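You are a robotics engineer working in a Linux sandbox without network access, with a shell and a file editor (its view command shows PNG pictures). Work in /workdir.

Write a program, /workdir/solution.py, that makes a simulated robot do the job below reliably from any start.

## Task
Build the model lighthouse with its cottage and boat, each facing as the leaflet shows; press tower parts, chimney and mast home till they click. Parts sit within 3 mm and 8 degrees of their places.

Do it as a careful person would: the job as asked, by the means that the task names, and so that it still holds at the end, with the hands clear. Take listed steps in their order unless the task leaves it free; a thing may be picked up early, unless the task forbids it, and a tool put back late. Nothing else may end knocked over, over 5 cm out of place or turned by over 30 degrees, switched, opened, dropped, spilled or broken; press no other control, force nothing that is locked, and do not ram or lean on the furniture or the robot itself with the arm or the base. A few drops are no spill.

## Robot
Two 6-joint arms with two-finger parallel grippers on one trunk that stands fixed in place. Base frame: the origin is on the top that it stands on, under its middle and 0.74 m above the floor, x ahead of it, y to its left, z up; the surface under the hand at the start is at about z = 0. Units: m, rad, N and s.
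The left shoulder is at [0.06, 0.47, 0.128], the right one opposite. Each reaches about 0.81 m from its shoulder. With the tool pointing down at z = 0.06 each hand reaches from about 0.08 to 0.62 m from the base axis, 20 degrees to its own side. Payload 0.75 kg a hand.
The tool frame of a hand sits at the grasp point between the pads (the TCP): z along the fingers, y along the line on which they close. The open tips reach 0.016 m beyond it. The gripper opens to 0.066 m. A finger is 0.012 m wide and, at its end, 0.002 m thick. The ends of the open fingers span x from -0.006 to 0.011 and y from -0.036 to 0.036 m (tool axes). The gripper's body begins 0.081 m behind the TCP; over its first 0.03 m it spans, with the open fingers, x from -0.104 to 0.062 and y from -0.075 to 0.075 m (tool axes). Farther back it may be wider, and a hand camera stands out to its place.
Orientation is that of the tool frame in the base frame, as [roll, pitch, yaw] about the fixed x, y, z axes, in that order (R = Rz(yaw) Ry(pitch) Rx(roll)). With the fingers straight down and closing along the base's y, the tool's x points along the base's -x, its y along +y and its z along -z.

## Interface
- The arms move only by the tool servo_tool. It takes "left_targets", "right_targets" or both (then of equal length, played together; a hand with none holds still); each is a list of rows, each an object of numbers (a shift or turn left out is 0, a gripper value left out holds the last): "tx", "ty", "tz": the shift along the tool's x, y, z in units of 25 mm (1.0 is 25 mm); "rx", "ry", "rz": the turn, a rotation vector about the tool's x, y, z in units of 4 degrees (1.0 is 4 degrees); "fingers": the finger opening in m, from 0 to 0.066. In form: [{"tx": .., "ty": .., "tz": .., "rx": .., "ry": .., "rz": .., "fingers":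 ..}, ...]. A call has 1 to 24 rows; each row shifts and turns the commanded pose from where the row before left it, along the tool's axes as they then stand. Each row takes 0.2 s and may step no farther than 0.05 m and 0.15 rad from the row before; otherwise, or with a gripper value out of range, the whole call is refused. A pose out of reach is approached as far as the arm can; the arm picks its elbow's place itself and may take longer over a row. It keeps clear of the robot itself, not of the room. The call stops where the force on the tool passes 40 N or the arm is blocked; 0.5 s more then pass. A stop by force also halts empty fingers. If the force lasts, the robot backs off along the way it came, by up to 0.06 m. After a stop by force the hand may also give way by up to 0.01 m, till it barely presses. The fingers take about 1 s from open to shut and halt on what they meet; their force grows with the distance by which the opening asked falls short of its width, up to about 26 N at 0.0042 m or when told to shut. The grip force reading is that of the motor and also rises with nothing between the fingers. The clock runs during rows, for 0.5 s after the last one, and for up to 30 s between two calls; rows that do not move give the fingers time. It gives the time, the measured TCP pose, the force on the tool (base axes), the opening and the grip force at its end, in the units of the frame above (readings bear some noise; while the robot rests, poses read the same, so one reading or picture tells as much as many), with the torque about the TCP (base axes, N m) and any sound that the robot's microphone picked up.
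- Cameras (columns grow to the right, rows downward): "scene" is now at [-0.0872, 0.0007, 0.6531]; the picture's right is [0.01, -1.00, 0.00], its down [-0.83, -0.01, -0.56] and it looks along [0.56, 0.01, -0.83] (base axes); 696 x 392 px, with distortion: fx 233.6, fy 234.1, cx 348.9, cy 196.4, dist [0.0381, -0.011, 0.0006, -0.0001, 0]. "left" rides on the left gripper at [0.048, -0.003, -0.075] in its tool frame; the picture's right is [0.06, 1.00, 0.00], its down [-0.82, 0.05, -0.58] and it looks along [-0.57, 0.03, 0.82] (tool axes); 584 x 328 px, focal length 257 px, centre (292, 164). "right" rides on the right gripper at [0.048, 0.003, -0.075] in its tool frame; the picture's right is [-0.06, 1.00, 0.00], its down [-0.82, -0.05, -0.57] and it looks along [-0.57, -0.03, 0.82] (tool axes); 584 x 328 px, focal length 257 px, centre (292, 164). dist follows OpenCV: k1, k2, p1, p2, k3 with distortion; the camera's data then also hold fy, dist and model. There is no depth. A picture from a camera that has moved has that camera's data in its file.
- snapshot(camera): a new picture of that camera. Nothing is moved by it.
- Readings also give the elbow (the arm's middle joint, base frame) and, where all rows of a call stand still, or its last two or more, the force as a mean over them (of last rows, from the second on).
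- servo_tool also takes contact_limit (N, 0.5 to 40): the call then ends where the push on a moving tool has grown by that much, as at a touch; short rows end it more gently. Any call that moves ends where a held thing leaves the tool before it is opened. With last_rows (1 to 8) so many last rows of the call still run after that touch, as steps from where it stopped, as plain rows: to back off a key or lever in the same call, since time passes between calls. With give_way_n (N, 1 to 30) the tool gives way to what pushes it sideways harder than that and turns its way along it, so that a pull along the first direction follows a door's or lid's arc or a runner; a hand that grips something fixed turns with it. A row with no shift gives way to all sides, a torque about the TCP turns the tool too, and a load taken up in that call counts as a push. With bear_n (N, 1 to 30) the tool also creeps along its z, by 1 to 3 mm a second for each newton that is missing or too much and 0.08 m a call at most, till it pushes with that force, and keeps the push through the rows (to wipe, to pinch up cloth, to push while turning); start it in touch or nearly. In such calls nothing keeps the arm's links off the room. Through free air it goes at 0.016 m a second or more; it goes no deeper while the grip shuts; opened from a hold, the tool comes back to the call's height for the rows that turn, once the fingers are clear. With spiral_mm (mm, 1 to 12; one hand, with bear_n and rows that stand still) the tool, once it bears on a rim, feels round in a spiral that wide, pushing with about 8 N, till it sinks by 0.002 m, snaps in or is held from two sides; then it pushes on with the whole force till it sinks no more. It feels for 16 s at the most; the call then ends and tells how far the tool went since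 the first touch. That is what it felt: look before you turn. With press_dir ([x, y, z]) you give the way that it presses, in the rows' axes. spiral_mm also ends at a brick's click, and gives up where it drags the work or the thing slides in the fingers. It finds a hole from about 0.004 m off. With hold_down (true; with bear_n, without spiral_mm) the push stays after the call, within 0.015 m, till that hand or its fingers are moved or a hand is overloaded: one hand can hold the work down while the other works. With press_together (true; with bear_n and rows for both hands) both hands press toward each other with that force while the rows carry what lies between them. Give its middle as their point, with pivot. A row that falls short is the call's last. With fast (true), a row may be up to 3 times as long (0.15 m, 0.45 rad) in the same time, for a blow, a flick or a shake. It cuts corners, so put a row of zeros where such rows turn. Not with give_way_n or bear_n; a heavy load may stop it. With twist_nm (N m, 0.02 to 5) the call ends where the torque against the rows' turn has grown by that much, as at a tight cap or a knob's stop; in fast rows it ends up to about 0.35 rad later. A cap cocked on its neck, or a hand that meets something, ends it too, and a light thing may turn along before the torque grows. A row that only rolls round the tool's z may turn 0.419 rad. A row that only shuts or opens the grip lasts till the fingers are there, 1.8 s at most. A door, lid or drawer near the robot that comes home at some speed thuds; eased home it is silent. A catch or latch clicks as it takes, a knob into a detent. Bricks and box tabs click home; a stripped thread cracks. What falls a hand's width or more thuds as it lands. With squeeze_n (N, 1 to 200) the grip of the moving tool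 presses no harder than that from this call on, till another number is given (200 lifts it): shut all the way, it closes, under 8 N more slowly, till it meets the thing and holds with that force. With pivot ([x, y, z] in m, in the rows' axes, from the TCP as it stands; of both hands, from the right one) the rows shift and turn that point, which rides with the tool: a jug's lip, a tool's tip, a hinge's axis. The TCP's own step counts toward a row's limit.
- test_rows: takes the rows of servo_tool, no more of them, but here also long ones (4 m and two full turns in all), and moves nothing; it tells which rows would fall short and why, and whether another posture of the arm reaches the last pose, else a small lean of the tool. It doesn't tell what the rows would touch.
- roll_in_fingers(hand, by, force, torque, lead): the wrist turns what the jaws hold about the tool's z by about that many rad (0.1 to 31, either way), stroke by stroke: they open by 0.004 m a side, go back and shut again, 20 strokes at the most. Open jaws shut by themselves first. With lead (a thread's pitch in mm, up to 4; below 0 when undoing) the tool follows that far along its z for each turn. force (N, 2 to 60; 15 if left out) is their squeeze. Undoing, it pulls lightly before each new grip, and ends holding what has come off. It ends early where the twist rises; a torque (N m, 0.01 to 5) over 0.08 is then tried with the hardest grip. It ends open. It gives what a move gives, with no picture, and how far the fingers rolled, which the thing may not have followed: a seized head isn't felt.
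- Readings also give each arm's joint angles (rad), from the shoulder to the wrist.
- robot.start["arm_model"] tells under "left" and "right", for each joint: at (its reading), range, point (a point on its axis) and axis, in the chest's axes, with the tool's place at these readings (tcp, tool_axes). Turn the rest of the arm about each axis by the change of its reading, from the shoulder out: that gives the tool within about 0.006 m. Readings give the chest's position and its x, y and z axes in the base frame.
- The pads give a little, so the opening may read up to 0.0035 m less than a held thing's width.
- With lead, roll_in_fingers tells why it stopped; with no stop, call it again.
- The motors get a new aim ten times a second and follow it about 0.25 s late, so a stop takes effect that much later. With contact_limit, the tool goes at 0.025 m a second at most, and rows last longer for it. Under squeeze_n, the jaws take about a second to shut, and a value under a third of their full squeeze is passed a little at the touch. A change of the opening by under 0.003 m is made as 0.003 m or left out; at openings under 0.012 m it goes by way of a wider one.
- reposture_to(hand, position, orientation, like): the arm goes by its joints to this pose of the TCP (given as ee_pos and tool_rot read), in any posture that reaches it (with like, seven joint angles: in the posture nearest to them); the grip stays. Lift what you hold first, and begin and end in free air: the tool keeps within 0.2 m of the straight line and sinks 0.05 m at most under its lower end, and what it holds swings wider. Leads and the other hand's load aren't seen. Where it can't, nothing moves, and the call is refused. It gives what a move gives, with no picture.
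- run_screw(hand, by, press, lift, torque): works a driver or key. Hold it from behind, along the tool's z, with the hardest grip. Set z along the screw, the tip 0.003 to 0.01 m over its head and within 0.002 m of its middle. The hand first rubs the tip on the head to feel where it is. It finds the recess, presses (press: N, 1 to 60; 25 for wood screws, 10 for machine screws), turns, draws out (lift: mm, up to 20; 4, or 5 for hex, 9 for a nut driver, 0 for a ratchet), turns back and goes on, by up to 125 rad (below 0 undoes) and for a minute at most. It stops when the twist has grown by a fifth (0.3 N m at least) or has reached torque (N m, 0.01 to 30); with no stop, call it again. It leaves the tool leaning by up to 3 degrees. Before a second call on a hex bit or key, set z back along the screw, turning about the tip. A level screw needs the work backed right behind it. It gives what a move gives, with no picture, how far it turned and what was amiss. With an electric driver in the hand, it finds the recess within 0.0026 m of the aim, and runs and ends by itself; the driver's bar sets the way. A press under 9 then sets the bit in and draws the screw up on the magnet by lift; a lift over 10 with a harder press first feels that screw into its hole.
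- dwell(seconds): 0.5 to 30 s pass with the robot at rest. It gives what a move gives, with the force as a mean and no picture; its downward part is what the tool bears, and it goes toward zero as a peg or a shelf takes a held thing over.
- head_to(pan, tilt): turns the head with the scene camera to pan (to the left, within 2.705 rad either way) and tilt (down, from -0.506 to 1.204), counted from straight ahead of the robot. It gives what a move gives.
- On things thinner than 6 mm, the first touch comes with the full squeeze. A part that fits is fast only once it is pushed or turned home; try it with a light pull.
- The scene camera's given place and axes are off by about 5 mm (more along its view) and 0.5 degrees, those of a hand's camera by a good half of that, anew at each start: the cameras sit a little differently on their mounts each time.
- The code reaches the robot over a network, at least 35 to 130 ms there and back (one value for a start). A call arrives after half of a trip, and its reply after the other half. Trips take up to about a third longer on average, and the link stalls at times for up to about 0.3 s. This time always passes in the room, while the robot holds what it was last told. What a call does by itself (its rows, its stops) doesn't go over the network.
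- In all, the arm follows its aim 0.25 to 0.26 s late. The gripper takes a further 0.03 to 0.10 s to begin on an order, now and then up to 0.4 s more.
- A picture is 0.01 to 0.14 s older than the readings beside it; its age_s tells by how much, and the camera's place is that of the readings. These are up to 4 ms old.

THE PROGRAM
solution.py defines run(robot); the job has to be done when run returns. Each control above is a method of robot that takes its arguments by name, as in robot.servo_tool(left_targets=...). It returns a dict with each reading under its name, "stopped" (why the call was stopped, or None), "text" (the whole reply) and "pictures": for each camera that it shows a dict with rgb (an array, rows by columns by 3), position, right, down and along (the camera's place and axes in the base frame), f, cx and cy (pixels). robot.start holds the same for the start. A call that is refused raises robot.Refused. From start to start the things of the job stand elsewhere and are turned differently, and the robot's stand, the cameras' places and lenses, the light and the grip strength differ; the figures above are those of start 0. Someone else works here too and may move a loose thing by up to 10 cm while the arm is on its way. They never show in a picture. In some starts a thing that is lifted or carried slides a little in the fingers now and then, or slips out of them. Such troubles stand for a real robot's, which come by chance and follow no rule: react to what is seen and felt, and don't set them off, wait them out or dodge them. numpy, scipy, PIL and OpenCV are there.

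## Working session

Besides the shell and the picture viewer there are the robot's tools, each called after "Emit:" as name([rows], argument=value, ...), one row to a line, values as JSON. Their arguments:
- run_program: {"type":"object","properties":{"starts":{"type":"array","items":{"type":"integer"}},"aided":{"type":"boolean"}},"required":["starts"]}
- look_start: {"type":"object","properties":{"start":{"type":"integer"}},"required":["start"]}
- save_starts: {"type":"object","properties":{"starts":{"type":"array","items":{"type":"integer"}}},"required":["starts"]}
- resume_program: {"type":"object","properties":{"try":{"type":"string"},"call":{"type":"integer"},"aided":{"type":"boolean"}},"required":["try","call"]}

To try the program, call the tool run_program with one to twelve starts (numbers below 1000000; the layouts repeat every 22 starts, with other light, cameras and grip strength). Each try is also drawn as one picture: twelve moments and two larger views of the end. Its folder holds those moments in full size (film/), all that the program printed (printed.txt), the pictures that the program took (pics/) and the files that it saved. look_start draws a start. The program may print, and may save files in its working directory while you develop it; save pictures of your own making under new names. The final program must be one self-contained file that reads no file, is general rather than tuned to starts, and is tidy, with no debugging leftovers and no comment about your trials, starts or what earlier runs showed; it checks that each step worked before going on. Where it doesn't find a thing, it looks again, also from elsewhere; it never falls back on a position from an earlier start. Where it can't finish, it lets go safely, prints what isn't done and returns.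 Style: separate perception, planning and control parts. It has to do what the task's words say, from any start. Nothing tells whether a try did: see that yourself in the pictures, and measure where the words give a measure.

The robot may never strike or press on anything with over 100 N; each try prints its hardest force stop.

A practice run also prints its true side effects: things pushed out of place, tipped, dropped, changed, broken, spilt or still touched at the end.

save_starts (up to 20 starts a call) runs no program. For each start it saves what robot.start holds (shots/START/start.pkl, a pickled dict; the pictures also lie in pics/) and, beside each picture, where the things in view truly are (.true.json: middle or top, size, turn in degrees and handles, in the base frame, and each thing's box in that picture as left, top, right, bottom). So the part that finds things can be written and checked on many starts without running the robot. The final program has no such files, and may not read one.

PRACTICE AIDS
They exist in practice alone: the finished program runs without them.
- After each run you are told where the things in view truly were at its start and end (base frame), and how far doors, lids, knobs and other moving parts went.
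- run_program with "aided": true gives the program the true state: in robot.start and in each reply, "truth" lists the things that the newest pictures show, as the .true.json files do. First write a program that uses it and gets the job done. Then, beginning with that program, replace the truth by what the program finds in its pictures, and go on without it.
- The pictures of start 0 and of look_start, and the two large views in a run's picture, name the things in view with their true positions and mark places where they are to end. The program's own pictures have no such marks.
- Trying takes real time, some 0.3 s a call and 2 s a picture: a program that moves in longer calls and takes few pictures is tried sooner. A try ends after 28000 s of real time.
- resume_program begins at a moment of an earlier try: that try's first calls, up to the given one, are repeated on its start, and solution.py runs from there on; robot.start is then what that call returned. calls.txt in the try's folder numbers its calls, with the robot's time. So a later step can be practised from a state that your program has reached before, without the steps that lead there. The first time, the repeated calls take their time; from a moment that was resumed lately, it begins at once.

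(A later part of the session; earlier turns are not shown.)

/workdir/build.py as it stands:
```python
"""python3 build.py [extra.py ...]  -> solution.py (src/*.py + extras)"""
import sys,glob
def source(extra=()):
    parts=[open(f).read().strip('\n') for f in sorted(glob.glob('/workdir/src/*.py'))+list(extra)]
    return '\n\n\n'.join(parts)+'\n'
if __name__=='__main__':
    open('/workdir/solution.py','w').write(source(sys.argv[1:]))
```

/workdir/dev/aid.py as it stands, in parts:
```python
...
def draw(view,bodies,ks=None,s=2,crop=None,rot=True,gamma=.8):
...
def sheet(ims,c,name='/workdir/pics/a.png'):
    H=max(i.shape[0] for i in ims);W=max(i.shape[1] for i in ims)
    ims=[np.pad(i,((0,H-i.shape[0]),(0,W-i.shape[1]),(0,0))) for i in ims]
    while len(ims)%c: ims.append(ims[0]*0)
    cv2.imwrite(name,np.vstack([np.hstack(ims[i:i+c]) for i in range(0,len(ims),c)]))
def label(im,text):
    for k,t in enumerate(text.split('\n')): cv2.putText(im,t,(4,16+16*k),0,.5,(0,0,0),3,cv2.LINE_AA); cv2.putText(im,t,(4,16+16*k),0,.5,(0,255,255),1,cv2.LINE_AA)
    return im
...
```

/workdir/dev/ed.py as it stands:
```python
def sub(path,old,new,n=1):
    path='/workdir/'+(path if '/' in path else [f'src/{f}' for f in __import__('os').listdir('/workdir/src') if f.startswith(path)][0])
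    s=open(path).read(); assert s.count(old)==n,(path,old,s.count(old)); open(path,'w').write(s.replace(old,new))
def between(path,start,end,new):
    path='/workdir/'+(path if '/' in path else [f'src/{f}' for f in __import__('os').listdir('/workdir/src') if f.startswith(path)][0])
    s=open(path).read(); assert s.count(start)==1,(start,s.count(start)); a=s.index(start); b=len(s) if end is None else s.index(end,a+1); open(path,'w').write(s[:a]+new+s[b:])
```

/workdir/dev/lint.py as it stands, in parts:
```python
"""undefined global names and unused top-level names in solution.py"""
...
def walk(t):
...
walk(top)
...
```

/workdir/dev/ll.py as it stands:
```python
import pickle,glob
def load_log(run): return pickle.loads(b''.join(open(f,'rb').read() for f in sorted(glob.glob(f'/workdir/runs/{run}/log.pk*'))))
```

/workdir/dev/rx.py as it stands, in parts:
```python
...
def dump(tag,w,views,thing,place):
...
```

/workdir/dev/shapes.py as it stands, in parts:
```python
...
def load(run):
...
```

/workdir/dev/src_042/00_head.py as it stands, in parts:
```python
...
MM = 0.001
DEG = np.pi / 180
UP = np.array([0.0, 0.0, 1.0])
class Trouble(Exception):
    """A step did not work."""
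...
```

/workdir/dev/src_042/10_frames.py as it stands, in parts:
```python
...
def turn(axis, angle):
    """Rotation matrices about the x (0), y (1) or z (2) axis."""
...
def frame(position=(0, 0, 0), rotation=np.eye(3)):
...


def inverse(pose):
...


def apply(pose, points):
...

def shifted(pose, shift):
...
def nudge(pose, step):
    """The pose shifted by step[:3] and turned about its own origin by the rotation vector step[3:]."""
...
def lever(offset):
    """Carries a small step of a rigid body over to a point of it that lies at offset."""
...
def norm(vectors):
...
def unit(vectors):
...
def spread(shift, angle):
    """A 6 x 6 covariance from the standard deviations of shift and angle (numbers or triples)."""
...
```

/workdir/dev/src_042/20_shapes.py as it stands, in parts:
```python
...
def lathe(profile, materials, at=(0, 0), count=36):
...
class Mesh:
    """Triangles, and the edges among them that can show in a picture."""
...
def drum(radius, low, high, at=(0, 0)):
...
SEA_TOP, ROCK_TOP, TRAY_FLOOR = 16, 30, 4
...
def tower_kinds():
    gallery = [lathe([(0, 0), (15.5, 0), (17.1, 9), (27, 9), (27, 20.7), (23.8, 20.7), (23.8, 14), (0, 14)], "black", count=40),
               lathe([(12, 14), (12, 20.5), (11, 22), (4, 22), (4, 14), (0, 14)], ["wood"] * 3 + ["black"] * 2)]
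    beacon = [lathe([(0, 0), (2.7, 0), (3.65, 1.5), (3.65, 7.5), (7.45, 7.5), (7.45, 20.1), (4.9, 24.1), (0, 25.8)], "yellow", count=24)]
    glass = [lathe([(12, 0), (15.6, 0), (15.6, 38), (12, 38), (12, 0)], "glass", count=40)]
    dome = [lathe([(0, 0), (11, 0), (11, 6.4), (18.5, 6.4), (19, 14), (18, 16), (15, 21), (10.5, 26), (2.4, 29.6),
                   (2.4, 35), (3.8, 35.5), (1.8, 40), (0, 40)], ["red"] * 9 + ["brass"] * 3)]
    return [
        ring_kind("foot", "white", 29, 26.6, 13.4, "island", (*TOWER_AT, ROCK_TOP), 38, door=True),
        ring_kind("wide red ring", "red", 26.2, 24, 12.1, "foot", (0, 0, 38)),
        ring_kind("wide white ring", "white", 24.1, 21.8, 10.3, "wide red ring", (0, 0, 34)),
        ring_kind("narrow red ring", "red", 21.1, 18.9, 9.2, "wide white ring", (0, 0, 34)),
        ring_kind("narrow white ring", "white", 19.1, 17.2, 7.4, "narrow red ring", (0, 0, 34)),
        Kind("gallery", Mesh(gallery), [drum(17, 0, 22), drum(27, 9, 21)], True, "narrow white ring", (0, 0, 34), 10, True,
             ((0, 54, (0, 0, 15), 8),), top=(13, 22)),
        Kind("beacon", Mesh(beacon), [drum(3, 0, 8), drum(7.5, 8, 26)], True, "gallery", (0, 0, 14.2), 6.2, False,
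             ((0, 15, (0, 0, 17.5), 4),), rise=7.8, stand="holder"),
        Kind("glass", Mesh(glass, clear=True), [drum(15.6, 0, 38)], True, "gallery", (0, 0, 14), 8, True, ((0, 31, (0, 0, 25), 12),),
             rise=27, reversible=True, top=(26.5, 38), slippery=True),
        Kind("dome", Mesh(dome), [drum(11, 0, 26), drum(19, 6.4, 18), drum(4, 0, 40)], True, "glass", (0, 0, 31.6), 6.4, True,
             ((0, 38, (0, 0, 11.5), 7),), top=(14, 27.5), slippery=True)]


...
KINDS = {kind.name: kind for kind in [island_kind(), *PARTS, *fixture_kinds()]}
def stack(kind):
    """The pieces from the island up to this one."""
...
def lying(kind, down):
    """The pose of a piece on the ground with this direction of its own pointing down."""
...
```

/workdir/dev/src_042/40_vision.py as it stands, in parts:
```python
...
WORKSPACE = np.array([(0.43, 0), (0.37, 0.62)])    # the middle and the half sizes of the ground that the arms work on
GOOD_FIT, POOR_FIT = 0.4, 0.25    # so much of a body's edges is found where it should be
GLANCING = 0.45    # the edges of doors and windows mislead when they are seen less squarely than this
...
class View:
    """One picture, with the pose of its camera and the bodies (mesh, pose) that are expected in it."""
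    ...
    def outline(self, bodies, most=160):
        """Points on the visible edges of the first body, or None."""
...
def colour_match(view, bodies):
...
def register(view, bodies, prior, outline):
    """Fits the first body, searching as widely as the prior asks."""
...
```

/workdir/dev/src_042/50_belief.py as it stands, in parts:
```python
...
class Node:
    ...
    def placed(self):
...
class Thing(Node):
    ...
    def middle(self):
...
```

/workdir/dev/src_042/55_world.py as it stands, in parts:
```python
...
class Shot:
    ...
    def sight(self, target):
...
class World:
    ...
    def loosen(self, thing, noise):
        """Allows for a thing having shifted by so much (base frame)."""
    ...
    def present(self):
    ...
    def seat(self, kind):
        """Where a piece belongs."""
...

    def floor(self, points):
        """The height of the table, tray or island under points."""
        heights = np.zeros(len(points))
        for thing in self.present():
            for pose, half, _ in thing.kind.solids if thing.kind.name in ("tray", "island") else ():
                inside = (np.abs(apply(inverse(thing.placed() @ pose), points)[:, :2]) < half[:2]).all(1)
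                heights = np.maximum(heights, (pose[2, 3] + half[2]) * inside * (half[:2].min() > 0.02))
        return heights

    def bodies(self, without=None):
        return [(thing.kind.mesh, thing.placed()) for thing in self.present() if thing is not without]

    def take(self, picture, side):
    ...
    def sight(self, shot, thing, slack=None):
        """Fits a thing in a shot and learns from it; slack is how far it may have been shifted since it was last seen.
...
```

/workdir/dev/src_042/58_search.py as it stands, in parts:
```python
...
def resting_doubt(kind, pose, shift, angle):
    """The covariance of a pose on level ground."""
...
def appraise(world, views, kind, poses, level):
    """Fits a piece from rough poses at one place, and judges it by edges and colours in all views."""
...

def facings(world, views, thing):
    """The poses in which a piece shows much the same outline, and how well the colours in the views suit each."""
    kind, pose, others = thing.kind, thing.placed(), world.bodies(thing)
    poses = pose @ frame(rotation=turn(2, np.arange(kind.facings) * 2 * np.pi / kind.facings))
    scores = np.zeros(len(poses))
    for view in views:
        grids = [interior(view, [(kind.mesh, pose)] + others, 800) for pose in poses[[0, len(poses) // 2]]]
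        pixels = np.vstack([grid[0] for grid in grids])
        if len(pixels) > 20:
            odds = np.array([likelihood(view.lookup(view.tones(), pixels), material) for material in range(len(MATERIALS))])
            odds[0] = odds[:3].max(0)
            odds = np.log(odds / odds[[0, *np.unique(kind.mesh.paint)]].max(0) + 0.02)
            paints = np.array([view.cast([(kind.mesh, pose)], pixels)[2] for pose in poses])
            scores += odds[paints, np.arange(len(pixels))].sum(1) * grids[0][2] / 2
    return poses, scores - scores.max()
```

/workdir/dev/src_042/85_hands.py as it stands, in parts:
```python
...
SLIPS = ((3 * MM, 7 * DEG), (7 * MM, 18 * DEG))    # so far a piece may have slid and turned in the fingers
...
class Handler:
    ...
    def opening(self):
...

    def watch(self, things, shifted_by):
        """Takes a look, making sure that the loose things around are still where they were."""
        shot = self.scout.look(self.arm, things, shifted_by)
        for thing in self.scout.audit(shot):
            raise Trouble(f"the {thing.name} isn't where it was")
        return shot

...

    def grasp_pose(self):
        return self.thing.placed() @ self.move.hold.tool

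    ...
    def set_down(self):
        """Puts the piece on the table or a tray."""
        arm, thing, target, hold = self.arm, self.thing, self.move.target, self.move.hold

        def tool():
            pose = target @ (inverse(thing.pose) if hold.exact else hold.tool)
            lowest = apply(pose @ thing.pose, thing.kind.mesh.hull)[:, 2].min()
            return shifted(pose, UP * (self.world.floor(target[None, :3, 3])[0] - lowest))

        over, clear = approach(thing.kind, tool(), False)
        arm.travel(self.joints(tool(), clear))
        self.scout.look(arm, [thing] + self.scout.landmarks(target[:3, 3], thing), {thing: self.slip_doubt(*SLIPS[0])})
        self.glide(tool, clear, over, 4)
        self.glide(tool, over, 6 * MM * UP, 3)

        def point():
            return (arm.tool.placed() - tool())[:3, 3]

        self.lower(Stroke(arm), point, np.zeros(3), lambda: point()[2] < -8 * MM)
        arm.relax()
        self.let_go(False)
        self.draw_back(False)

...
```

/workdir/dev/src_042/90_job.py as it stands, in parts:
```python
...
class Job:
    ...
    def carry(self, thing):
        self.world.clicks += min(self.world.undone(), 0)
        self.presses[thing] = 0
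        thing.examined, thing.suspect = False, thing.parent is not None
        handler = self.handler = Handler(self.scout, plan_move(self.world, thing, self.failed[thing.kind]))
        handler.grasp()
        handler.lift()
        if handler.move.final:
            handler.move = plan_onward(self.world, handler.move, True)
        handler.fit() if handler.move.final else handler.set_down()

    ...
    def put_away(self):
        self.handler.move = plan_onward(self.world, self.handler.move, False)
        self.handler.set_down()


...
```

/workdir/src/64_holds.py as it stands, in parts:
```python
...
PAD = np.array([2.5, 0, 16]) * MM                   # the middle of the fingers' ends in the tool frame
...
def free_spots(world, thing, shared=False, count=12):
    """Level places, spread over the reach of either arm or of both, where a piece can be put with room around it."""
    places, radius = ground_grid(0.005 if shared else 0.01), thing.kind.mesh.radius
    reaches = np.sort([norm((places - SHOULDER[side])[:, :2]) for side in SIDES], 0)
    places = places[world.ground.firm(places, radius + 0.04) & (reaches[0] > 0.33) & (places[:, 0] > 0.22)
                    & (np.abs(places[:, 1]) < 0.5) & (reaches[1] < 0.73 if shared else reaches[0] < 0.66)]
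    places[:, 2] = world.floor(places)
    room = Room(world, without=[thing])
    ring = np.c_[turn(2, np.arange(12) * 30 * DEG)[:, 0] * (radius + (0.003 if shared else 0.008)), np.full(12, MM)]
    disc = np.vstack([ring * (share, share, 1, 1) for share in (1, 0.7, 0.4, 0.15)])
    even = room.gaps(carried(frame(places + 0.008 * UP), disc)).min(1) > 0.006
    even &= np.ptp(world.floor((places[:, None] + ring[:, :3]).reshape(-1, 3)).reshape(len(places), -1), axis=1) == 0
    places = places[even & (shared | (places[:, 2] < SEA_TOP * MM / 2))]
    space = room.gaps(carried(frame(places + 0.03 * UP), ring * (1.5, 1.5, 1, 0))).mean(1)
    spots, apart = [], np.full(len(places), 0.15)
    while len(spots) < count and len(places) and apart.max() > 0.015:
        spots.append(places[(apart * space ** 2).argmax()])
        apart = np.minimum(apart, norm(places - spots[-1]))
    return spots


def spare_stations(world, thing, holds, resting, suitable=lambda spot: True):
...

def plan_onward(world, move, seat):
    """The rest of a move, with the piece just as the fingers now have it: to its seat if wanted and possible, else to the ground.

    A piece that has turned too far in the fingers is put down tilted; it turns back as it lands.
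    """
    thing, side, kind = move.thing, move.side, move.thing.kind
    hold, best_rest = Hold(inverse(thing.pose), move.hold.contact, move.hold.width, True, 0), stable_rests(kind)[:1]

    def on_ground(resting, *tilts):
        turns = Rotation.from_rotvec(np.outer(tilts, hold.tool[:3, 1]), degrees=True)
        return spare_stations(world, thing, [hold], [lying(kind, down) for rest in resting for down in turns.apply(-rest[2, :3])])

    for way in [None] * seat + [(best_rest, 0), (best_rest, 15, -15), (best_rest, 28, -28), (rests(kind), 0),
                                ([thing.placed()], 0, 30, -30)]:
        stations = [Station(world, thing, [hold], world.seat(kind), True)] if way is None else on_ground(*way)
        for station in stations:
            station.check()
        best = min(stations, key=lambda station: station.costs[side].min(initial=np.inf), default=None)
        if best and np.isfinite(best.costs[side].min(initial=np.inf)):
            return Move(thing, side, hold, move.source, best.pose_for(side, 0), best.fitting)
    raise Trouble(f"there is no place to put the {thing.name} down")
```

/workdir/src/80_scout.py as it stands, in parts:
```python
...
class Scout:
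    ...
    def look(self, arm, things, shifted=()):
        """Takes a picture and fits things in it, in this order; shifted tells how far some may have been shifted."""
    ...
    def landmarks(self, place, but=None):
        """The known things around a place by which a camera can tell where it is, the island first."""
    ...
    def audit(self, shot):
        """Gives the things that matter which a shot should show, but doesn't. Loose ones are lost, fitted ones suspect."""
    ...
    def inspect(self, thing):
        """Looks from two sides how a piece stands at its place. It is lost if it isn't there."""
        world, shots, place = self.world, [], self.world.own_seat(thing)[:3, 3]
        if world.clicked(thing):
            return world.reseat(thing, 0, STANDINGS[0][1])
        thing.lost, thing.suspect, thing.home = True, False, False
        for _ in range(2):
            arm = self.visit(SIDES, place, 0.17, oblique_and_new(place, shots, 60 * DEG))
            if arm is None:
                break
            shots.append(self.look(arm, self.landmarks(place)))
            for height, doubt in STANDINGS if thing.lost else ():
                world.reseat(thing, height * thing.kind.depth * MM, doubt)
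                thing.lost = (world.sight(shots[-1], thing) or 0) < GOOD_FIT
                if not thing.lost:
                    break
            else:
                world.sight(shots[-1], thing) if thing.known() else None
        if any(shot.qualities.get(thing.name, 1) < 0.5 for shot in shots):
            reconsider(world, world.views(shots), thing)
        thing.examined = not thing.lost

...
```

```bash
cd /workdir && cat > /tmp/e2.py <<'E'
from ed import *
between('55','    def floor(self, points):','    def bodies(','''    def floor(self, points):
        """The height of the table, tray, island or fitted piece under points."""
        heights = np.zeros(len(points))
        for thing in self.present():
            base = sum(kind.seat[2] for kind in stack(thing.kind)) * MM
            for pose, half, radius in thing.kind.solids if thing.home or thing.kind.name in ("tray", "island") else ():
                if half[:2].min() > (0.006 if thing.home else 0.02):
                    outside = np.abs(apply(inverse(thing.placed() @ pose), points)[:, :2]) - half[:2]
                    heights = np.maximum(heights, (base + pose[2, 3] + half[2]) * (norm(np.maximum(outside + radius, 0)) <= radius))
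        return heights

''')
sub('64','''    places = places[even & (shared | (places[:, 2] < SEA_TOP * MM / 2))]''','''    places = places[even & (places[:, 2] < ((ROCK_TOP if shared else TRAY_FLOOR) + 1) * MM)]''')
E
PYTHONPATH=dev python3 /tmp/e2.py; sed -n '168,186p' src/55_world.py; pgrep -af t91; ls held; tail -3 /tmp/t91.log
```

```text
        thing.lost = False
        self.belief.reset(thing.slots, covariance)

    def floor(self, points):
        """The height of the table, tray, island or fitted piece under points."""
        heights = np.zeros(len(points))
        for thing in self.present():
            base = sum(kind.seat[2] for kind in stack(thing.kind)) * MM
            for pose, half, radius in thing.kind.solids if thing.home or thing.kind.name in ("tray", "island") else ():
                if half[:2].min() > (0.006 if thing.home else 0.02):
                    outside = np.abs(apply(inverse(thing.placed() @ pose), points)[:, :2]) - half[:2]
                    heights = np.maximum(heights, (base + pose[2, 3] + half[2]) * (norm(np.maximum(outside + radius, 0)) <= radius))
        return heights

    def bodies(self, without=None):
        return [(thing.kind.mesh, thing.placed()) for thing in self.present() if thing is not without]

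    def take(self, picture, side):
        """Makes a shot of a hand camera's picture, with the fingers masked."""
7731 xargs -P2 -n1 python3 t91.py
042_start69.pkl
042_start70.pkl
042_start71.pkl
042_start74.pkl
042_start71 97
042_start70 91
042_start74 105
```

```bash
cd /workdir/dev && cat > t93.py <<'E'
"""wide search for held pieces on dumped looks. t93.py run"""
exec(open('/workdir/dev/lib.py').read())
def view_of(d):
    v=View(d['picture'],list(d['casts'])); v.pose=d['cam']; v.usable=np.unpackbits(d['usable'])[:v.usable.size].reshape(v.usable.shape)>0; return v
def basis(d,pose):
    tool=d['tool']; across,ahead=tool[:3,1],unit(np.cross(tool[:3,1],UP)); pivot=np.r_[apply(pose,d['contact'])[:2],apply(tool,PAD)[2]]
    return pivot,lever(pose[:3,3]-pivot)@np.kron(np.eye(2),np.c_[ahead,across,np.cross(ahead,across)])
def doubt(d,pose,shift,angle):
    c=basis(d,pose)[1]; return c@spread(shift*np.array([.4,.1,1]),angle*np.array([.25,1,.25]))@c.T+spread(.3*MM,.5*DEG)
def merit(v,d,pose,shift,angle):
    m=KINDS[d['name']].mesh; B=[(m,pose)]; o=v.outline(B)
    f=None if o is None else register(v,B,doubt(d,pose,shift,angle),o)
    if f is None: return 0,0,pose
    return f.quality,colour_match(v,[(m,f.pose)]),f.pose
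if __name__=='__main__':
    R=[]; top={}
    for d in pickle.load(open(f'/workdir/held/{sys.argv[1]}.pkl','rb')):
        q=d['quality'] or 0; clearest=top.get(d['ck']); top[d['ck']]=max(q,clearest or 0)
        if q>(clearest or .8)-.08: continue
        v=view_of(d); P=d['tool']@d['after']; t0=time.time(); now=merit(v,d,P,.3*MM,.5*DEG); pv=basis(d,P)[0]
        H=[merit(v,d,shifted(nudge(frame(pv),np.r_[0,0,0,d['tool'][:3,1]*a*DEG])@frame(-pv)@shifted(P,UP*z*MM),0),3*MM,7*DEG) for a in(-40,-20,0,20,40) for z in(-18,-9,0,9)]
        R.append(dict(run=d['run'],n=d['n'],name=d['name'],q=q,clearest=clearest,now=now,H=H,t=time.time()-t0))
    pickle.dump(R,open(f'/workdir/held/r_{sys.argv[1]}.pk','wb')); print(sys.argv[1],len(R),np.mean([r['t'] for r in R]))
E
sleep 560; cat /tmp/t91.log | tail -8
```

```text
042_start69 77
042_start71 97
042_start70 91
042_start74 105
042_start79 96
042_start75 88
042_start80 79
042_start84 89
```

```bash
cd /workdir/dev && export OMP_NUM_THREADS=1 OPENBLAS_NUM_THREADS=1; while pgrep -f "xargs -P2 -n1 python3 t9[1]" >/dev/null; do sleep 5; done; python3 t91.py 042_start68 | tail -1; ls ../runs | grep ^042 | xargs -P2 -n1 python3 t93.py
```

```text
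042_start68 40
042_start69 10 1.3248866081237793
042_start68 19 1.5896672449613873
042_start70 15 1.41710368792216
042_start71 8 1.0767380893230438
042_start75 13 1.317492705125075
042_start74 23 1.2678751116213591
042_start79 7 1.365582057407924
042_start80 7 1.1513560499463762
042_start81 8 1.0756196081638336
042_start86 8 1.119274079799652
042_start84 10 1.1674003839492797
042_start87 2 1.173275113105774
```

```bash
cd /workdir/dev && export OMP_NUM_THREADS=1 OPENBLAS_NUM_THREADS=1; cat > t94.py <<'E'
__name__='x'; exec(open('/workdir/dev/t93.py').read())
R=[r for f in sorted(glob.glob('/workdir/held/r_*.pk')) for r in pickle.load(open(f,'rb'))]; ims=[]; D={}; same=0
for r in R:
    m=lambda h:h[0]*np.sqrt(h[1]); b=max(r['H'],key=m); bq=max(r['H'],key=lambda h:h[0]); k=KINDS[r['name']]
    def far(a,b): return norm(apply(a[2],k.mesh.middle)-apply(b[2],k.mesh.middle))/MM,np.degrees(np.arccos(min(1,a[2][:3,2]@b[2][:3,2])))
    s,a=far(b,r['now'])
    if s<1.5 and a<4 and far(bq,r['now'])[0]<1.5: same+=1; continue
    if r['run'][-2:]=='68' and r['n']>440: continue
    print(r['run'][-2:],r['n'],r['name'][:12],'q %.2f/%.2f now %.2f %.2f best %.2f %.2f  %.1fmm %.0fdeg'%(r['q'],r['clearest'] or 0,*r['now'][:2],*b[:2],s,a),'byq %.2f %.2f %.1fmm %.0f'%(*bq[:2],*far(bq,b)) if far(bq,b)[0]>1 else '')
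    if r['run'] not in D: D={r['run']:{d['n']:d for d in pickle.load(open(f"/workdir/held/{r['run']}.pkl",'rb'))}}
    v=view_of(D[r['run']][r['n']])
    ims+=[label(draw(v,[(k.mesh,h[2])],s=1,crop=(192,60,200,210)),'%s %d %s'%(r['run'][-2:],r['n'],t)) for h,t in((r['now'],'now'),(b,'best'))]
print('same',same); sheet(ims[:48],8)
E
python3 t94.py
```

```text
68 404 narrow white q 0.18/0.00 now 0.16 0.80 best 0.87 0.81  28.0mm 8deg 
68 418 narrow white q 0.13/0.00 now 0.10 0.83 best 0.88 0.86  24.5mm 35deg 
68 432 narrow white q 0.10/0.00 now 0.10 0.84 best 0.88 0.86  24.2mm 35deg 
69 1090 wheelhouse q 0.81/0.92 now 0.80 0.88 best 0.89 0.81  5.1mm 28deg 
69 1095 wheelhouse q 0.79/0.92 now 0.79 0.88 best 0.86 0.86  5.6mm 20deg byq 0.89 0.78 1.9mm 7
69 1098 wheelhouse q 0.82/0.92 now 0.81 0.85 best 0.83 0.86  0.6mm 0deg byq 0.86 0.78 4.7mm 27
70 555 beacon q 0.83/0.91 now 0.59 0.78 best 0.74 0.82  6.2mm 34deg 
70 935 roof q 0.67/0.00 now 0.68 0.77 best 0.74 0.81  7.9mm 15deg 
71 502 beacon q 0.78/0.92 now 0.75 0.92 best 0.86 0.91  0.7mm 6deg 
71 506 beacon q 0.79/0.92 now 0.76 0.93 best 0.83 0.94  1.8mm 4deg 
71 1190 wheelhouse q 0.76/0.87 now 0.75 0.85 best 0.82 0.84  7.9mm 12deg 
74 559 gallery q 0.45/0.80 now 0.47 0.62 best 0.54 0.92  6.7mm 11deg 
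74 568 gallery q 0.51/0.80 now 0.48 0.66 best 0.52 0.91  6.7mm 12deg byq 0.56 0.62 10.1mm 4
74 572 gallery q 0.46/0.80 now 0.44 0.69 best 0.50 0.90  7.0mm 11deg byq 0.55 0.57 11.6mm 0
74 575 gallery q 0.43/0.80 now 0.40 0.67 best 0.53 0.91  7.2mm 10deg 
74 814 beacon q 0.79/0.92 now 0.52 0.80 best 0.75 0.88  5.3mm 38deg 
75 1279 mast q 0.75/0.85 now 0.75 0.69 best 0.77 0.69  2.0mm 5deg 
80 1181 wheelhouse q 0.83/0.94 now 0.71 0.88 best 0.87 0.83  4.9mm 17deg byq 0.93 0.01 12.3mm 82
80 1186 wheelhouse q 0.79/0.94 now 0.76 0.85 best 0.90 0.80  5.3mm 18deg 
81 535 beacon q 0.70/0.83 now 0.70 0.86 best 0.75 0.89  4.4mm 23deg 
86 548 gallery q 0.58/0.68 now 0.59 0.80 best 0.60 0.80  1.7mm 1deg 
86 662 beacon q 0.75/0.87 now 0.73 0.78 best 0.80 0.79  0.4mm 5deg 
same 92
```

View /workdir/pics/a.png

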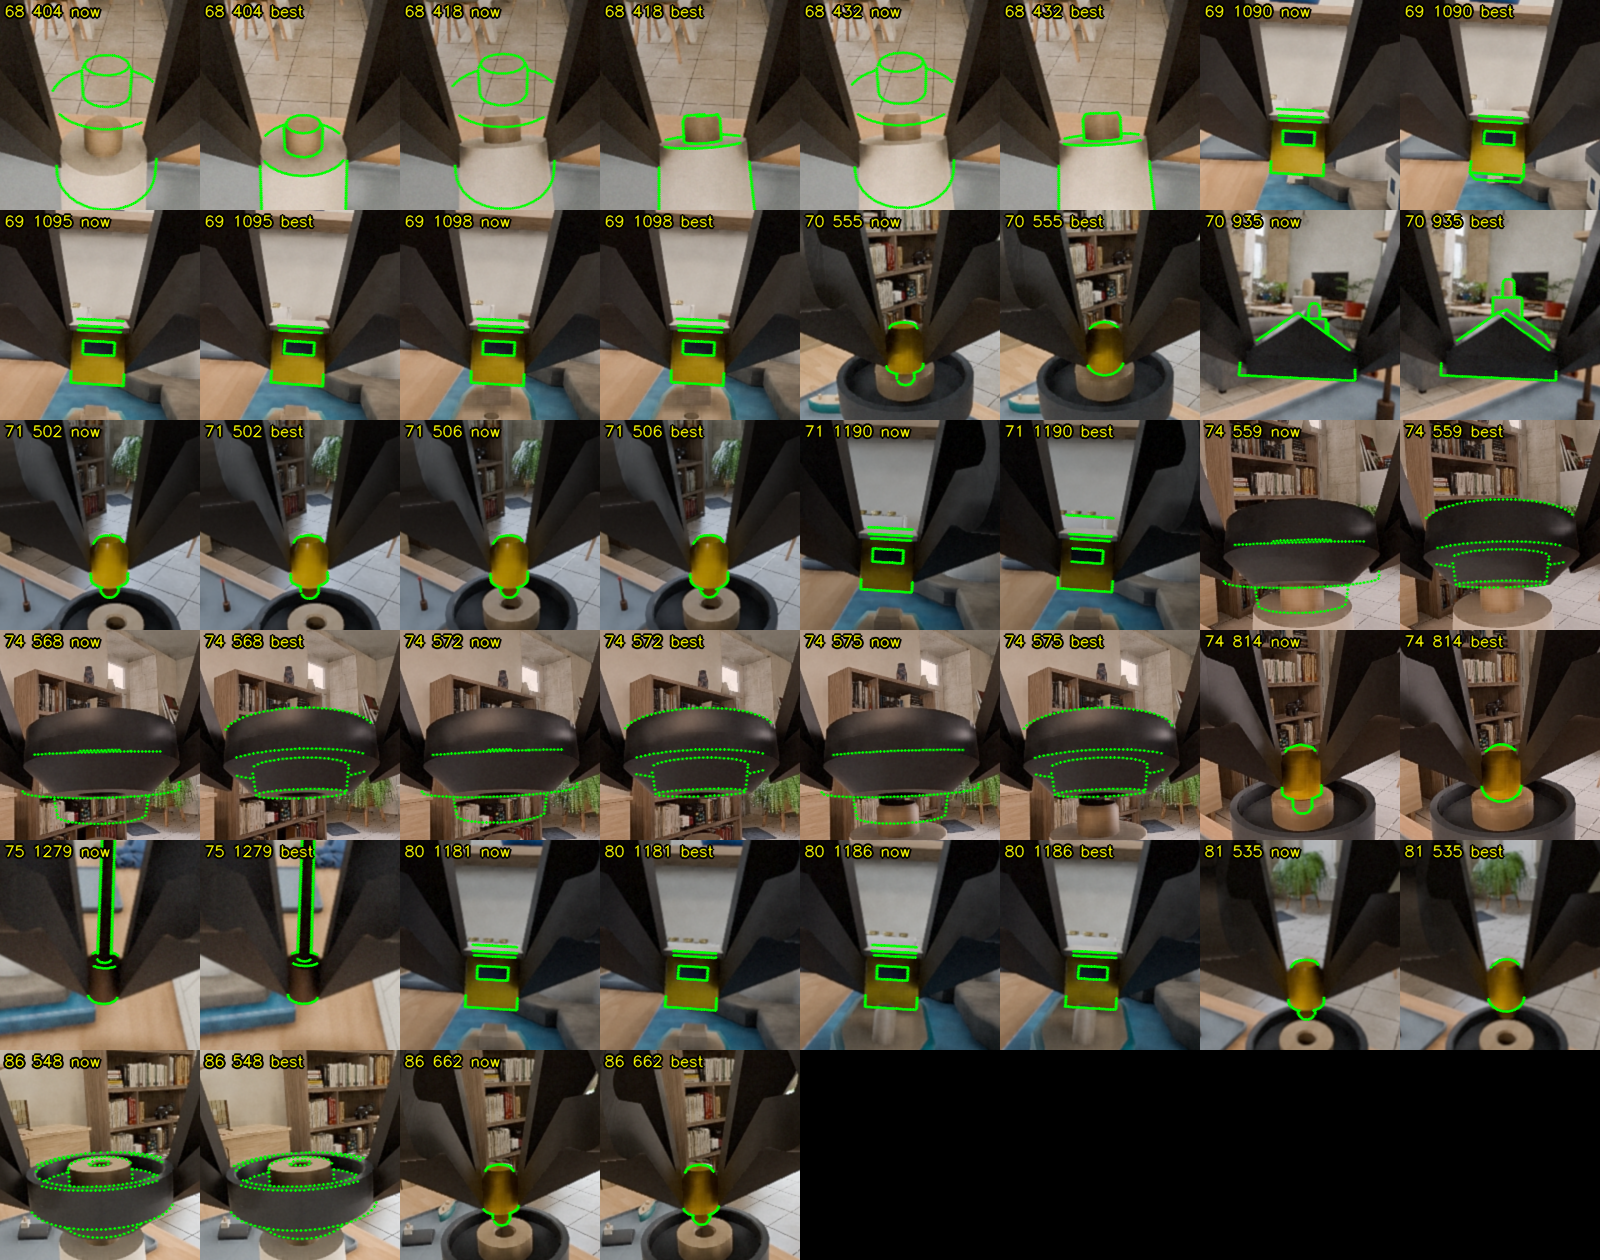

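```bash
cd /workdir/dev && export OMP_NUM_THREADS=1 OPENBLAS_NUM_THREADS=1; cat > t95.py <<'E'
__name__='x'; exec(open('/workdir/dev/t93.py').read())
D=[d for f in sorted(glob.glob('/workdir/held/042*.pkl')) for d in pickle.load(open(f,'rb')) if d['name']=='gallery']
def mesh(r0,h1,top=20.7,R=27,hole=0):
    m=Mesh([lathe([(0,0),(r0,0),(R,h1),(R,top),(23.8,top),(23.8,14),(0,14)],'black',count=40),lathe([(12,14),(12,20.5),(11,22),(4,22),(4,14),(0,14)],['wood']*3+['black']*2)]); m.turned[:]=True; return m
S=[]
for d in D:
    P=d['tool']@d['after']; v=view_of(d)
    if d['run'][-2:]=='74' and 555<d['n']<580: P=max((r for r in pickle.load(open('/workdir/held/r_042_start74.pk','rb')) if r['n']==d['n']).__next__()['H'],key=lambda h:h[0]*h[1]**.5)[2]
    el=np.degrees(np.arcsin(unit(v.pose[:3,3]-P[:3,3])@P[:3,2])); S.append((el,d,v,P))
print(' '.join('%s:%d:%d'%(d['run'][-2:],d['n'],el) for el,d,v,P in S if el<30))
low=[s for s in S if s[0]<30]; high=[s for s in S if s[0]>=30][::5]; old=KINDS['gallery'].mesh
def ev(m,SS): KINDS['gallery'].mesh=m; return [merit(v,d,P,1.5*MM,4*DEG) for el,d,v,P in SS]
print('old',[np.mean([h[:2] for h in ev(old,SS)],0).round(3) for SS in(low,high)])
for r0 in(16,17,18,19):
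    print(r0,' | '.join('%d: %.3f %.3f'%(h1,*[np.mean([h[0] for h in ev(mesh(r0,h1),SS)]) for SS in(low,high)]) for h1 in(7,8,9,10,11)))
m=mesh(17,9); SS=low[::len(low)//6][:6]+high[:2]
sheet([label(draw(v,[(m,h[2])],s=2,crop=(192,60,200,160),gamma=.55),'%s %d el %d'%(d['run'][-2:],d['n'],el)) for (el,d,v,P),h in zip(SS,ev(m,SS))],4)
E
python3 t95.py
```

```text
70:438:27 70:442:27 70:447:27 70:451:27 70:454:26 70:465:26 74:540:18 74:543:18 74:548:18 74:552:18 74:559:-3 74:568:-5 74:572:-4 74:575:-4 79:482:26 79:485:26 79:490:26 79:494:26 79:496:25 81:454:28 84:424:19 84:428:19 84:433:19 84:437:19 84:443:2 84:452:-3 84:456:-3 84:461:-4 86:533:25 86:542:25 86:546:25 86:548:25 86:554:14 86:563:14 86:567:14 86:572:9
old [array([0.612, 0.846]), array([0.675, 0.77 ])]
16 7: 0.597 0.602 | 8: 0.709 0.603 | 9: 0.745 0.673 | 10: 0.752 0.593 | 11: 0.702 0.550
17 7: 0.709 0.602 | 8: 0.736 0.604 | 9: 0.795 0.682 | 10: 0.761 0.595 | 11: 0.733 0.567
18 7: 0.703 0.600 | 8: 0.734 0.611 | 9: 0.756 0.666 | 10: 0.734 0.598 | 11: 0.726 0.574
19 7: 0.654 0.616 | 8: 0.677 0.603 | 9: 0.682 0.643 | 10: 0.676 0.590 | 11: 0.672 0.567
```

View /workdir/pics/a.png

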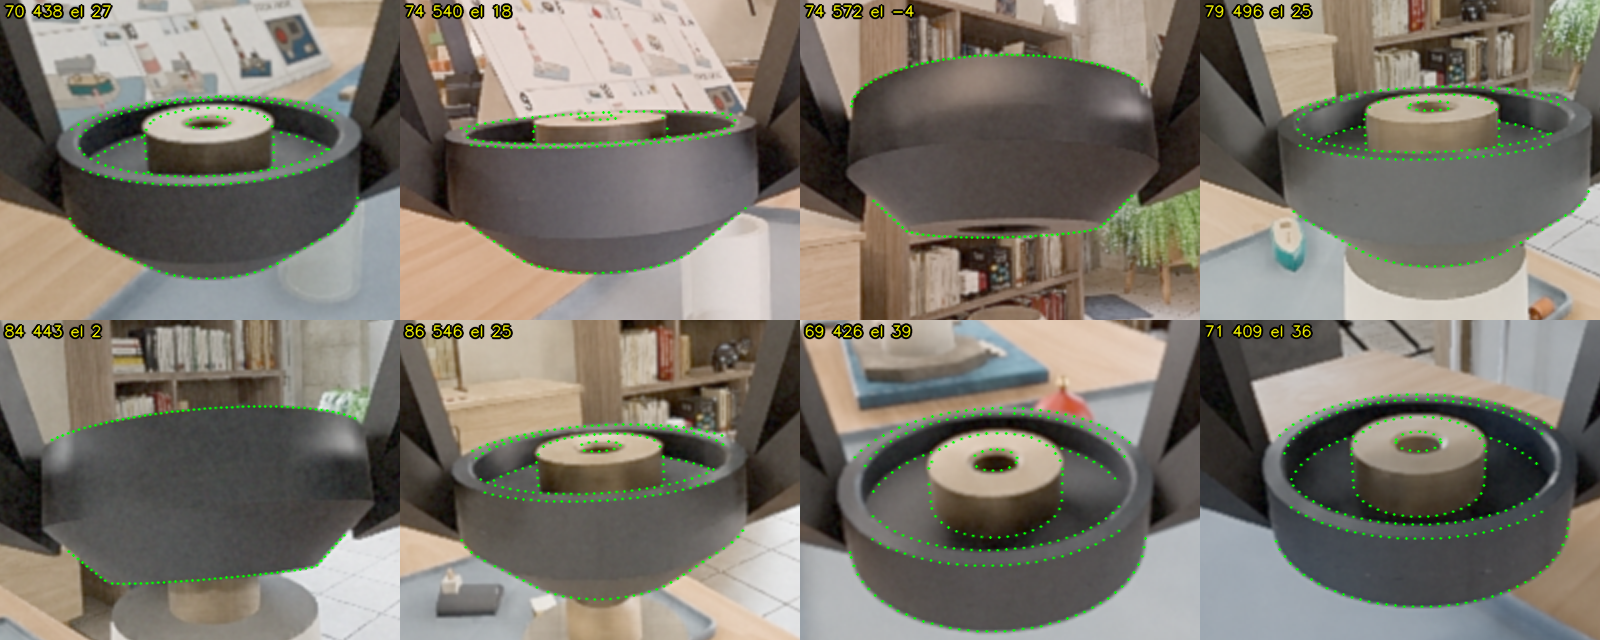

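```bash
cd /workdir && cat > /tmp/e3.py <<'E'
from ed import *
sub('20','[(0, 0), (15.5, 0), (17.1, 9), (27, 9), (27, 20.7)','[(0, 0), (17.1, 0), (27, 9), (27, 20.7)')
sub('20','[drum(17, 0, 22), drum(27, 9, 21)], True, "narrow white ring", (0, 0, 34), 10, True,\n             (','[drum(17, 0, 22), drum(22, 4, 21), drum(27, 9, 21)], True, "narrow white ring", (0, 0, 34),\n             10, True, (')
sub('58','''def facings(world, views, thing):''','''def reconsider_held(world, shot, thing, pivot):
    """Tries whether a shot is better explained by a piece that has slid far in the fingers, or turned far between their tips."""
    kind, pose, tool, thing.lost = thing.kind, thing.placed(), thing.parent.placed(), True
    poses = [nudge(frame(pivot), np.r_[0, 0, 0, tool[:3, 1] * angle * DEG]) @ shifted(pose, UP * height * MM - pivot)
             for angle in (0, -20, 20, -40, 40) for height in (0, 9, -9, -18, -27)]
    slipped = appraise(world, [shot.view], kind, poses, False)
    score = shot.qualities[thing.name] * np.sqrt(colour_match(shot.view, [(kind.mesh, pose)] + world.bodies()))
    thing.lost = False
    if slipped.score > max(score + 0.15, 0.5):
        thing.pose = inverse(tool) @ slipped.pose
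        world.loosen(thing, spread(1.5 * MM, 3 * DEG))
        world.sight(shot, thing)


def facings(world, views, thing):''')
E
PYTHONPATH=dev python3 /tmp/e3.py; cd dev; export OMP_NUM_THREADS=1 OPENBLAS_NUM_THREADS=1; cat > t96.py <<'E'
__name__='x'; exec(open('/workdir/dev/t93.py').read())
from types import SimpleNamespace as NS
ims=[]; cnt=Counter(); tot=Counter()
for f in sorted(glob.glob('/workdir/held/0*.pkl')):
  for d in pickle.load(open(f,'rb')):
    tot[d['name']]+=1
    if d['quality'] is None: print('none',d['run'],d['n'],d['name']); continue
    if d['quality']>.6 or (d['run'][-2:]=='68' and d['n']>440): continue
    k=KINDS[d['name']]; P=d['tool']@d['after']; v=view_of(d); cnt[k.name]+=1
    t=NS(kind=k,name=k.name,placed=lambda:P,parent=NS(placed=lambda:d['tool']),pose=None)
    w=NS(bodies=lambda:[(KINDS[n].mesh,p) for n,p in d['others']],loosen=lambda *a:0,sight=lambda *a:0)
    reconsider_held(w,NS(view=v,qualities={k.name:d['quality']}),t,basis(d,P)[0])
    if t.pose is not None: ims+=[label(draw(v,[(k.mesh,p)],s=1,crop=(192,40,200,210)),'%s %d %.2f'%(d['run'][-2:],d['n'],d['quality'])) for p in(P,d['tool']@t.pose)]
print({k:(cnt[k],tot[k]) for k in cnt}); sheet(ims[:48],8)
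E
python3 t96.py
```

```text
{'narrow white ring': (3, 78), 'glass': (17, 79), 'gallery': (16, 70), 'cottage': (1, 65)}
```

View /workdir/pics/a.png

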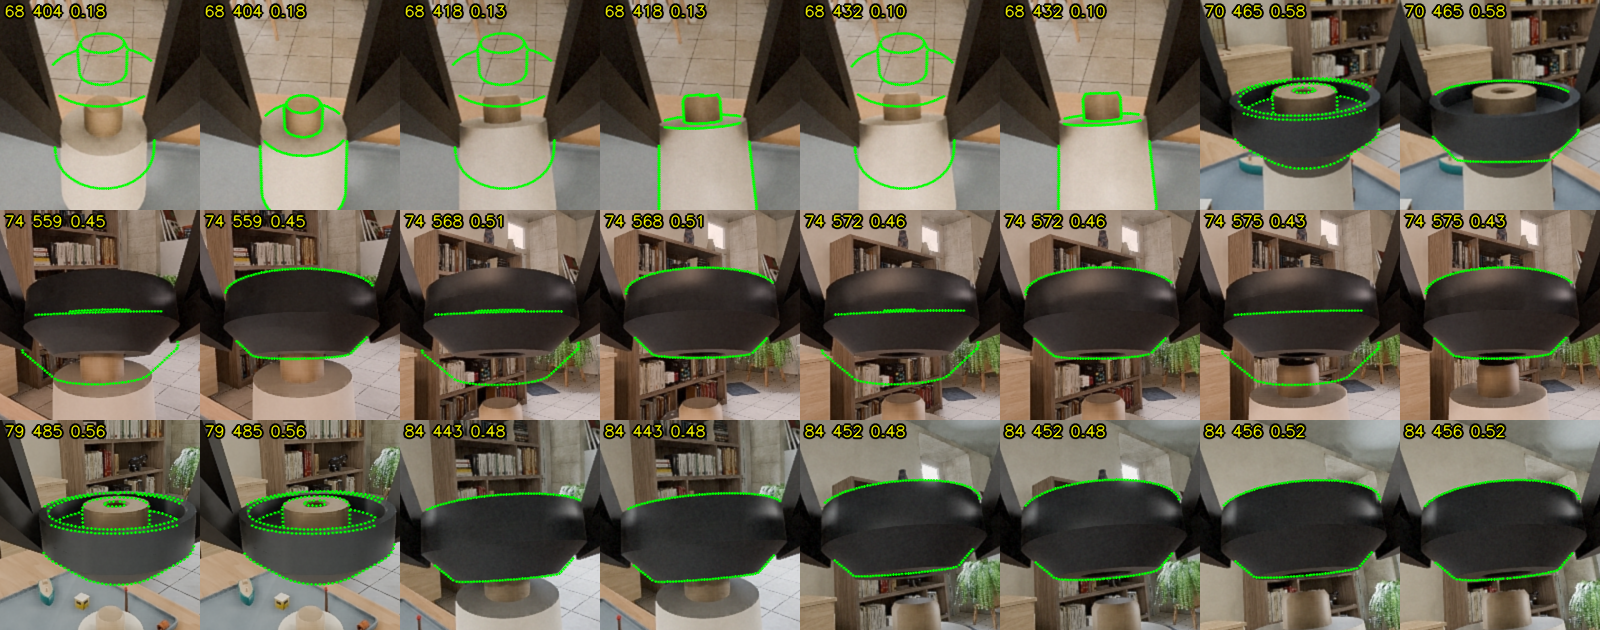

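```bash
cd /workdir && cat > /tmp/e4.py <<'E'
from ed import *
sub('58','max(score + 0.15, 0.5)','max(score + 0.2, 0.5)')
between('85','    def watch(self, things, shifted_by):','    def grasp_pose(self):','''    def check_around(self, shot):
        """Makes sure that the loose things in a shot are still where they were."""
        for thing in self.scout.audit(shot):
            raise Trouble(f"the {thing.name} isn't where it was")

    def watch_resting(self):
        thing = self.thing
        self.check_around(self.scout.look(self.arm, self.scout.landmarks(thing.middle(), thing) + [thing],
                                          {thing: resting_doubt(thing.kind, thing.placed(), 4 * MM, 8 * DEG)}))

    def pivot(self):
        """The point between the fingertips about which the piece can turn."""
        return np.r_[apply(self.thing.placed(), self.move.hold.contact)[:2], apply(self.arm.tool.placed(), PAD)[2]]

    def slip_doubt(self, shift, angle):
        """The covariance of the piece if it has slid, mostly up or down, and turned between the fingertips."""
        across = self.arm.tool.placed()[:3, 1]
        ahead = unit(np.cross(across, UP))
        carry = lever(self.thing.placed()[:3, 3] - self.pivot()) @ np.kron(np.eye(2), np.c_[ahead, across, np.cross(ahead, across)])
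        return carry @ spread(shift * np.array([0.4, 0.1, 1]), angle * np.array([0.25, 1, 0.25])) @ carry.T

    def look_at_held(self, others=(), shifted_by=()):
        """Looks at how the fingers have the piece, searching more widely if it fits badly, and at other things."""
        world, thing = self.world, self.thing
        world.loosen(thing, spread(0.15 * MM, 0.25 * DEG))
        shot = self.scout.look(self.arm, [thing, *others], {thing: self.slip_doubt(*SLIPS[0]), **dict(shifted_by)})
        if shot.qualities.get(thing.name, 1) < GOOD_FIT:
            world.sight(shot, thing, self.slip_doubt(*SLIPS[1]))
        if shot.qualities.get(thing.name, 1) < SURE_FIT:
            reconsider_held(world, shot, thing, self.pivot())
        return shot

    def watch_held(self, others=(), shifted_by=()):
        """Makes sure by feel and by sight that the fingers still have the piece."""
        thing = self.thing
        if abs(self.opening() - self.width) > 2.5 * MM:
            raise Trouble(f"the fingers no longer hold the {thing.name} properly")
        shot = self.look_at_held(others, shifted_by)
        self.check_around(shot)
        if shot.qualities.get(thing.name, 1) < thing.faintest:
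            raise Trouble(f"the {thing.name} doesn't show where the fingers should have it")

''')
sub('85','''        self.scout.look(arm, [thing] + self.scout.landmarks(target[:3, 3], thing), {thing: self.slip_doubt(*SLIPS[0])})
''','''        self.look_at_held(self.scout.landmarks(target[:3, 3], thing))
''')
sub('40','GOOD_FIT, POOR_FIT = 0.4, 0.25 ','SURE_FIT, GOOD_FIT, POOR_FIT = 0.5, 0.4, 0.25 ')
sub('80','shot.qualities.get(thing.name, 1) < 0.5 for','shot.qualities.get(thing.name, 1) < SURE_FIT for')
sub('90','''        self.handler.move = plan_onward(self.world, self.handler.move, False)
        self.handler.set_down()
''','''        handler = self.handler
        handler.look_at_held()
        handler.move = plan_onward(self.world, handler.move, False, self.failed[handler.thing.kind])
        handler.set_down()
''')
sub('64','def plan_onward(world, move, seat):','def plan_onward(world, move, seat, failed=()):')
sub('64','''        return spare_stations(world, thing, [hold], [lying(kind, down) for rest in resting for down in turns.apply(-rest[2, :3])])
''','''        return spare_stations(world, thing, [hold], [lying(kind, down) for rest in resting for down in turns.apply(-rest[2, :3])],
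                              lambda spot: all(norm(spot - move.target[:3, 3]) > 0.04 for move in failed))
''')
E
PYTHONPATH=dev python3 /tmp/e4.py; python3 build.py; python3 dev/lint.py; cd dev; export OMP_NUM_THREADS=1 OPENBLAS_NUM_THREADS=1; X='
_a=appraise
def appraise(*a):
    g=_a(*a); log("sits appraise %.2f"%g.score,g.level); return g
wrap_method(World,"sight",after=lambda w,r,s,t,*a:log("sits sight",r) if t.name=="gallery" else 0)' python3 t65.py 042_start74 581 9; python3 t65.py 042_start74 511 52 | tail -6;  python3 t65.py 042_start81 1233 18
```

```text
lines 2884 longest 145
== 581 inspect gallery
  look 584 r nwr 0.74 nrr 0.96 wwr 0.92
sits sight 0.1874489473581774
sits sight 0.32795218431519846
sits sight 0.3569876433194644
  look 589 l nwr 0.81 nrr 0.92
sits sight 0.27898920667345734
sits sight 0.50618397147949
sits appraise 0.31 False
sits appraise 0.28 True
  examined True [-3.2 -3.5 16.7 | 0.3 7.5 -0.0]
== 589 pick gallery right exact w54 lean 49 at [ 0.569 -0.057  0.244] q [0.69 0.56 0.94 0.   0.81 0.07]
SystemError: dev cap

== 540 fit gallery right exact w54 lean 50 at [ 0.571 -0.053  0.226] q [ 0.67  0.57  0.99  0.08  0.74 -0.14]
  look 543 r galle 0.80 nwr 0.53
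  look 548 r galle 0.82 nwr 0.75
  look 552 r galle 0.85 nwr 0.82
SystemError: diverged at 553

== 1233 search ['wheelhouse']
  look 1238 l islan 0.93 boat 0.59 ft 0.87 roof 0.85 chimn 0.68 foot 0.91
  look 1242 l islan 0.89 boat 0.60 ft 0.96 roof 0.77 chimn 0.87
== 1242 examine wheelhouse [ 0.556 -0.015  0.04 ]
  look 1245 l islan 0.88 cotta 0.84 roof 0.80 boat 0.66 chimn 0.91 foot 0.90
  recognised 0.23 False
  look 1250 r islan 0.78 cotta 0.82 roof 0.77 boat 0.50 chimn 0.71 ft 0.93 foot 0.86
  recognised 0.49 True
  examined True
TROUBLE 1250 no arm can bring the wheelhouse to its place
== 1250 examine wheelhouse [ 0.554 -0.012  0.08 ]
SystemError: dev cap
```

```bash
cd /workdir/dev; export OMP_NUM_THREADS=1 OPENBLAS_NUM_THREADS=1; X='
_g=guess_places; IM=[]
def guess_places(w,views,k,*a):
    G=_g(w,views,k,*a); log("sits guesses",*["%.2f %s"%(g.score,apply(g.pose,k.mesh.middle).round(3)) for g in G[:4]])
    P=frame([.604,.006,.0335],turn(2,-144*DEG)); P[:2,3]+=w.things["island"].placed()[:2,3]-(.57,-.061)
    t=appraise(w,views,k,[P],True); log("sits true %.2f"%t.score,t.pose[:3,3],w.floor(t.pose[None,:3,3]))
    if G and len(views)>1:
        IM.extend(draw(v,[(k.mesh,G[0].pose),(k.mesh,t.pose)]+w.bodies(),[0,1],s=2.5,crop=(*(v.pixels(P[:3,3])-(90,70)),180,140)) for v in views); sheet(IM,4)
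    return G
' python3 t65.py 042_start81 1233 9
```

```text
== 1233 search ['wheelhouse']
  look 1238 l islan 0.93 boat 0.59 ft 0.87 roof 0.85 chimn 0.68 foot 0.91
sits guesses 0.42 [0.549 0.011 0.04 ] 0.28 [ 0.569 -0.024  0.04 ] 0.27 [0.549 0.012 0.04 ] 0.26 [ 0.566 -0.016  0.04 ]
sits true 0.82 [0.611 0.01  0.034] [0.034]
  look 1242 l islan 0.89 boat 0.60 ft 0.96 roof 0.77 chimn 0.87
sits guesses 0.49 [ 0.556 -0.015  0.04 ] 0.31 [ 0.523 -0.092  0.04 ] 0.24 [ 0.562 -0.022  0.08 ] 0.21 [ 0.567 -0.052  0.076]
sits true 0.78 [0.612 0.01  0.034] [0.034]
sits guesses 0.49 [ 0.556 -0.015  0.04 ] 0.31 [ 0.523 -0.092  0.04 ] 0.24 [ 0.562 -0.022  0.08 ] 0.21 [ 0.567 -0.052  0.076]
sits true 0.78 [0.612 0.01  0.034] [0.034]
== 1242 examine wheelhouse [ 0.556 -0.015  0.04 ]
SystemError: dev cap
```

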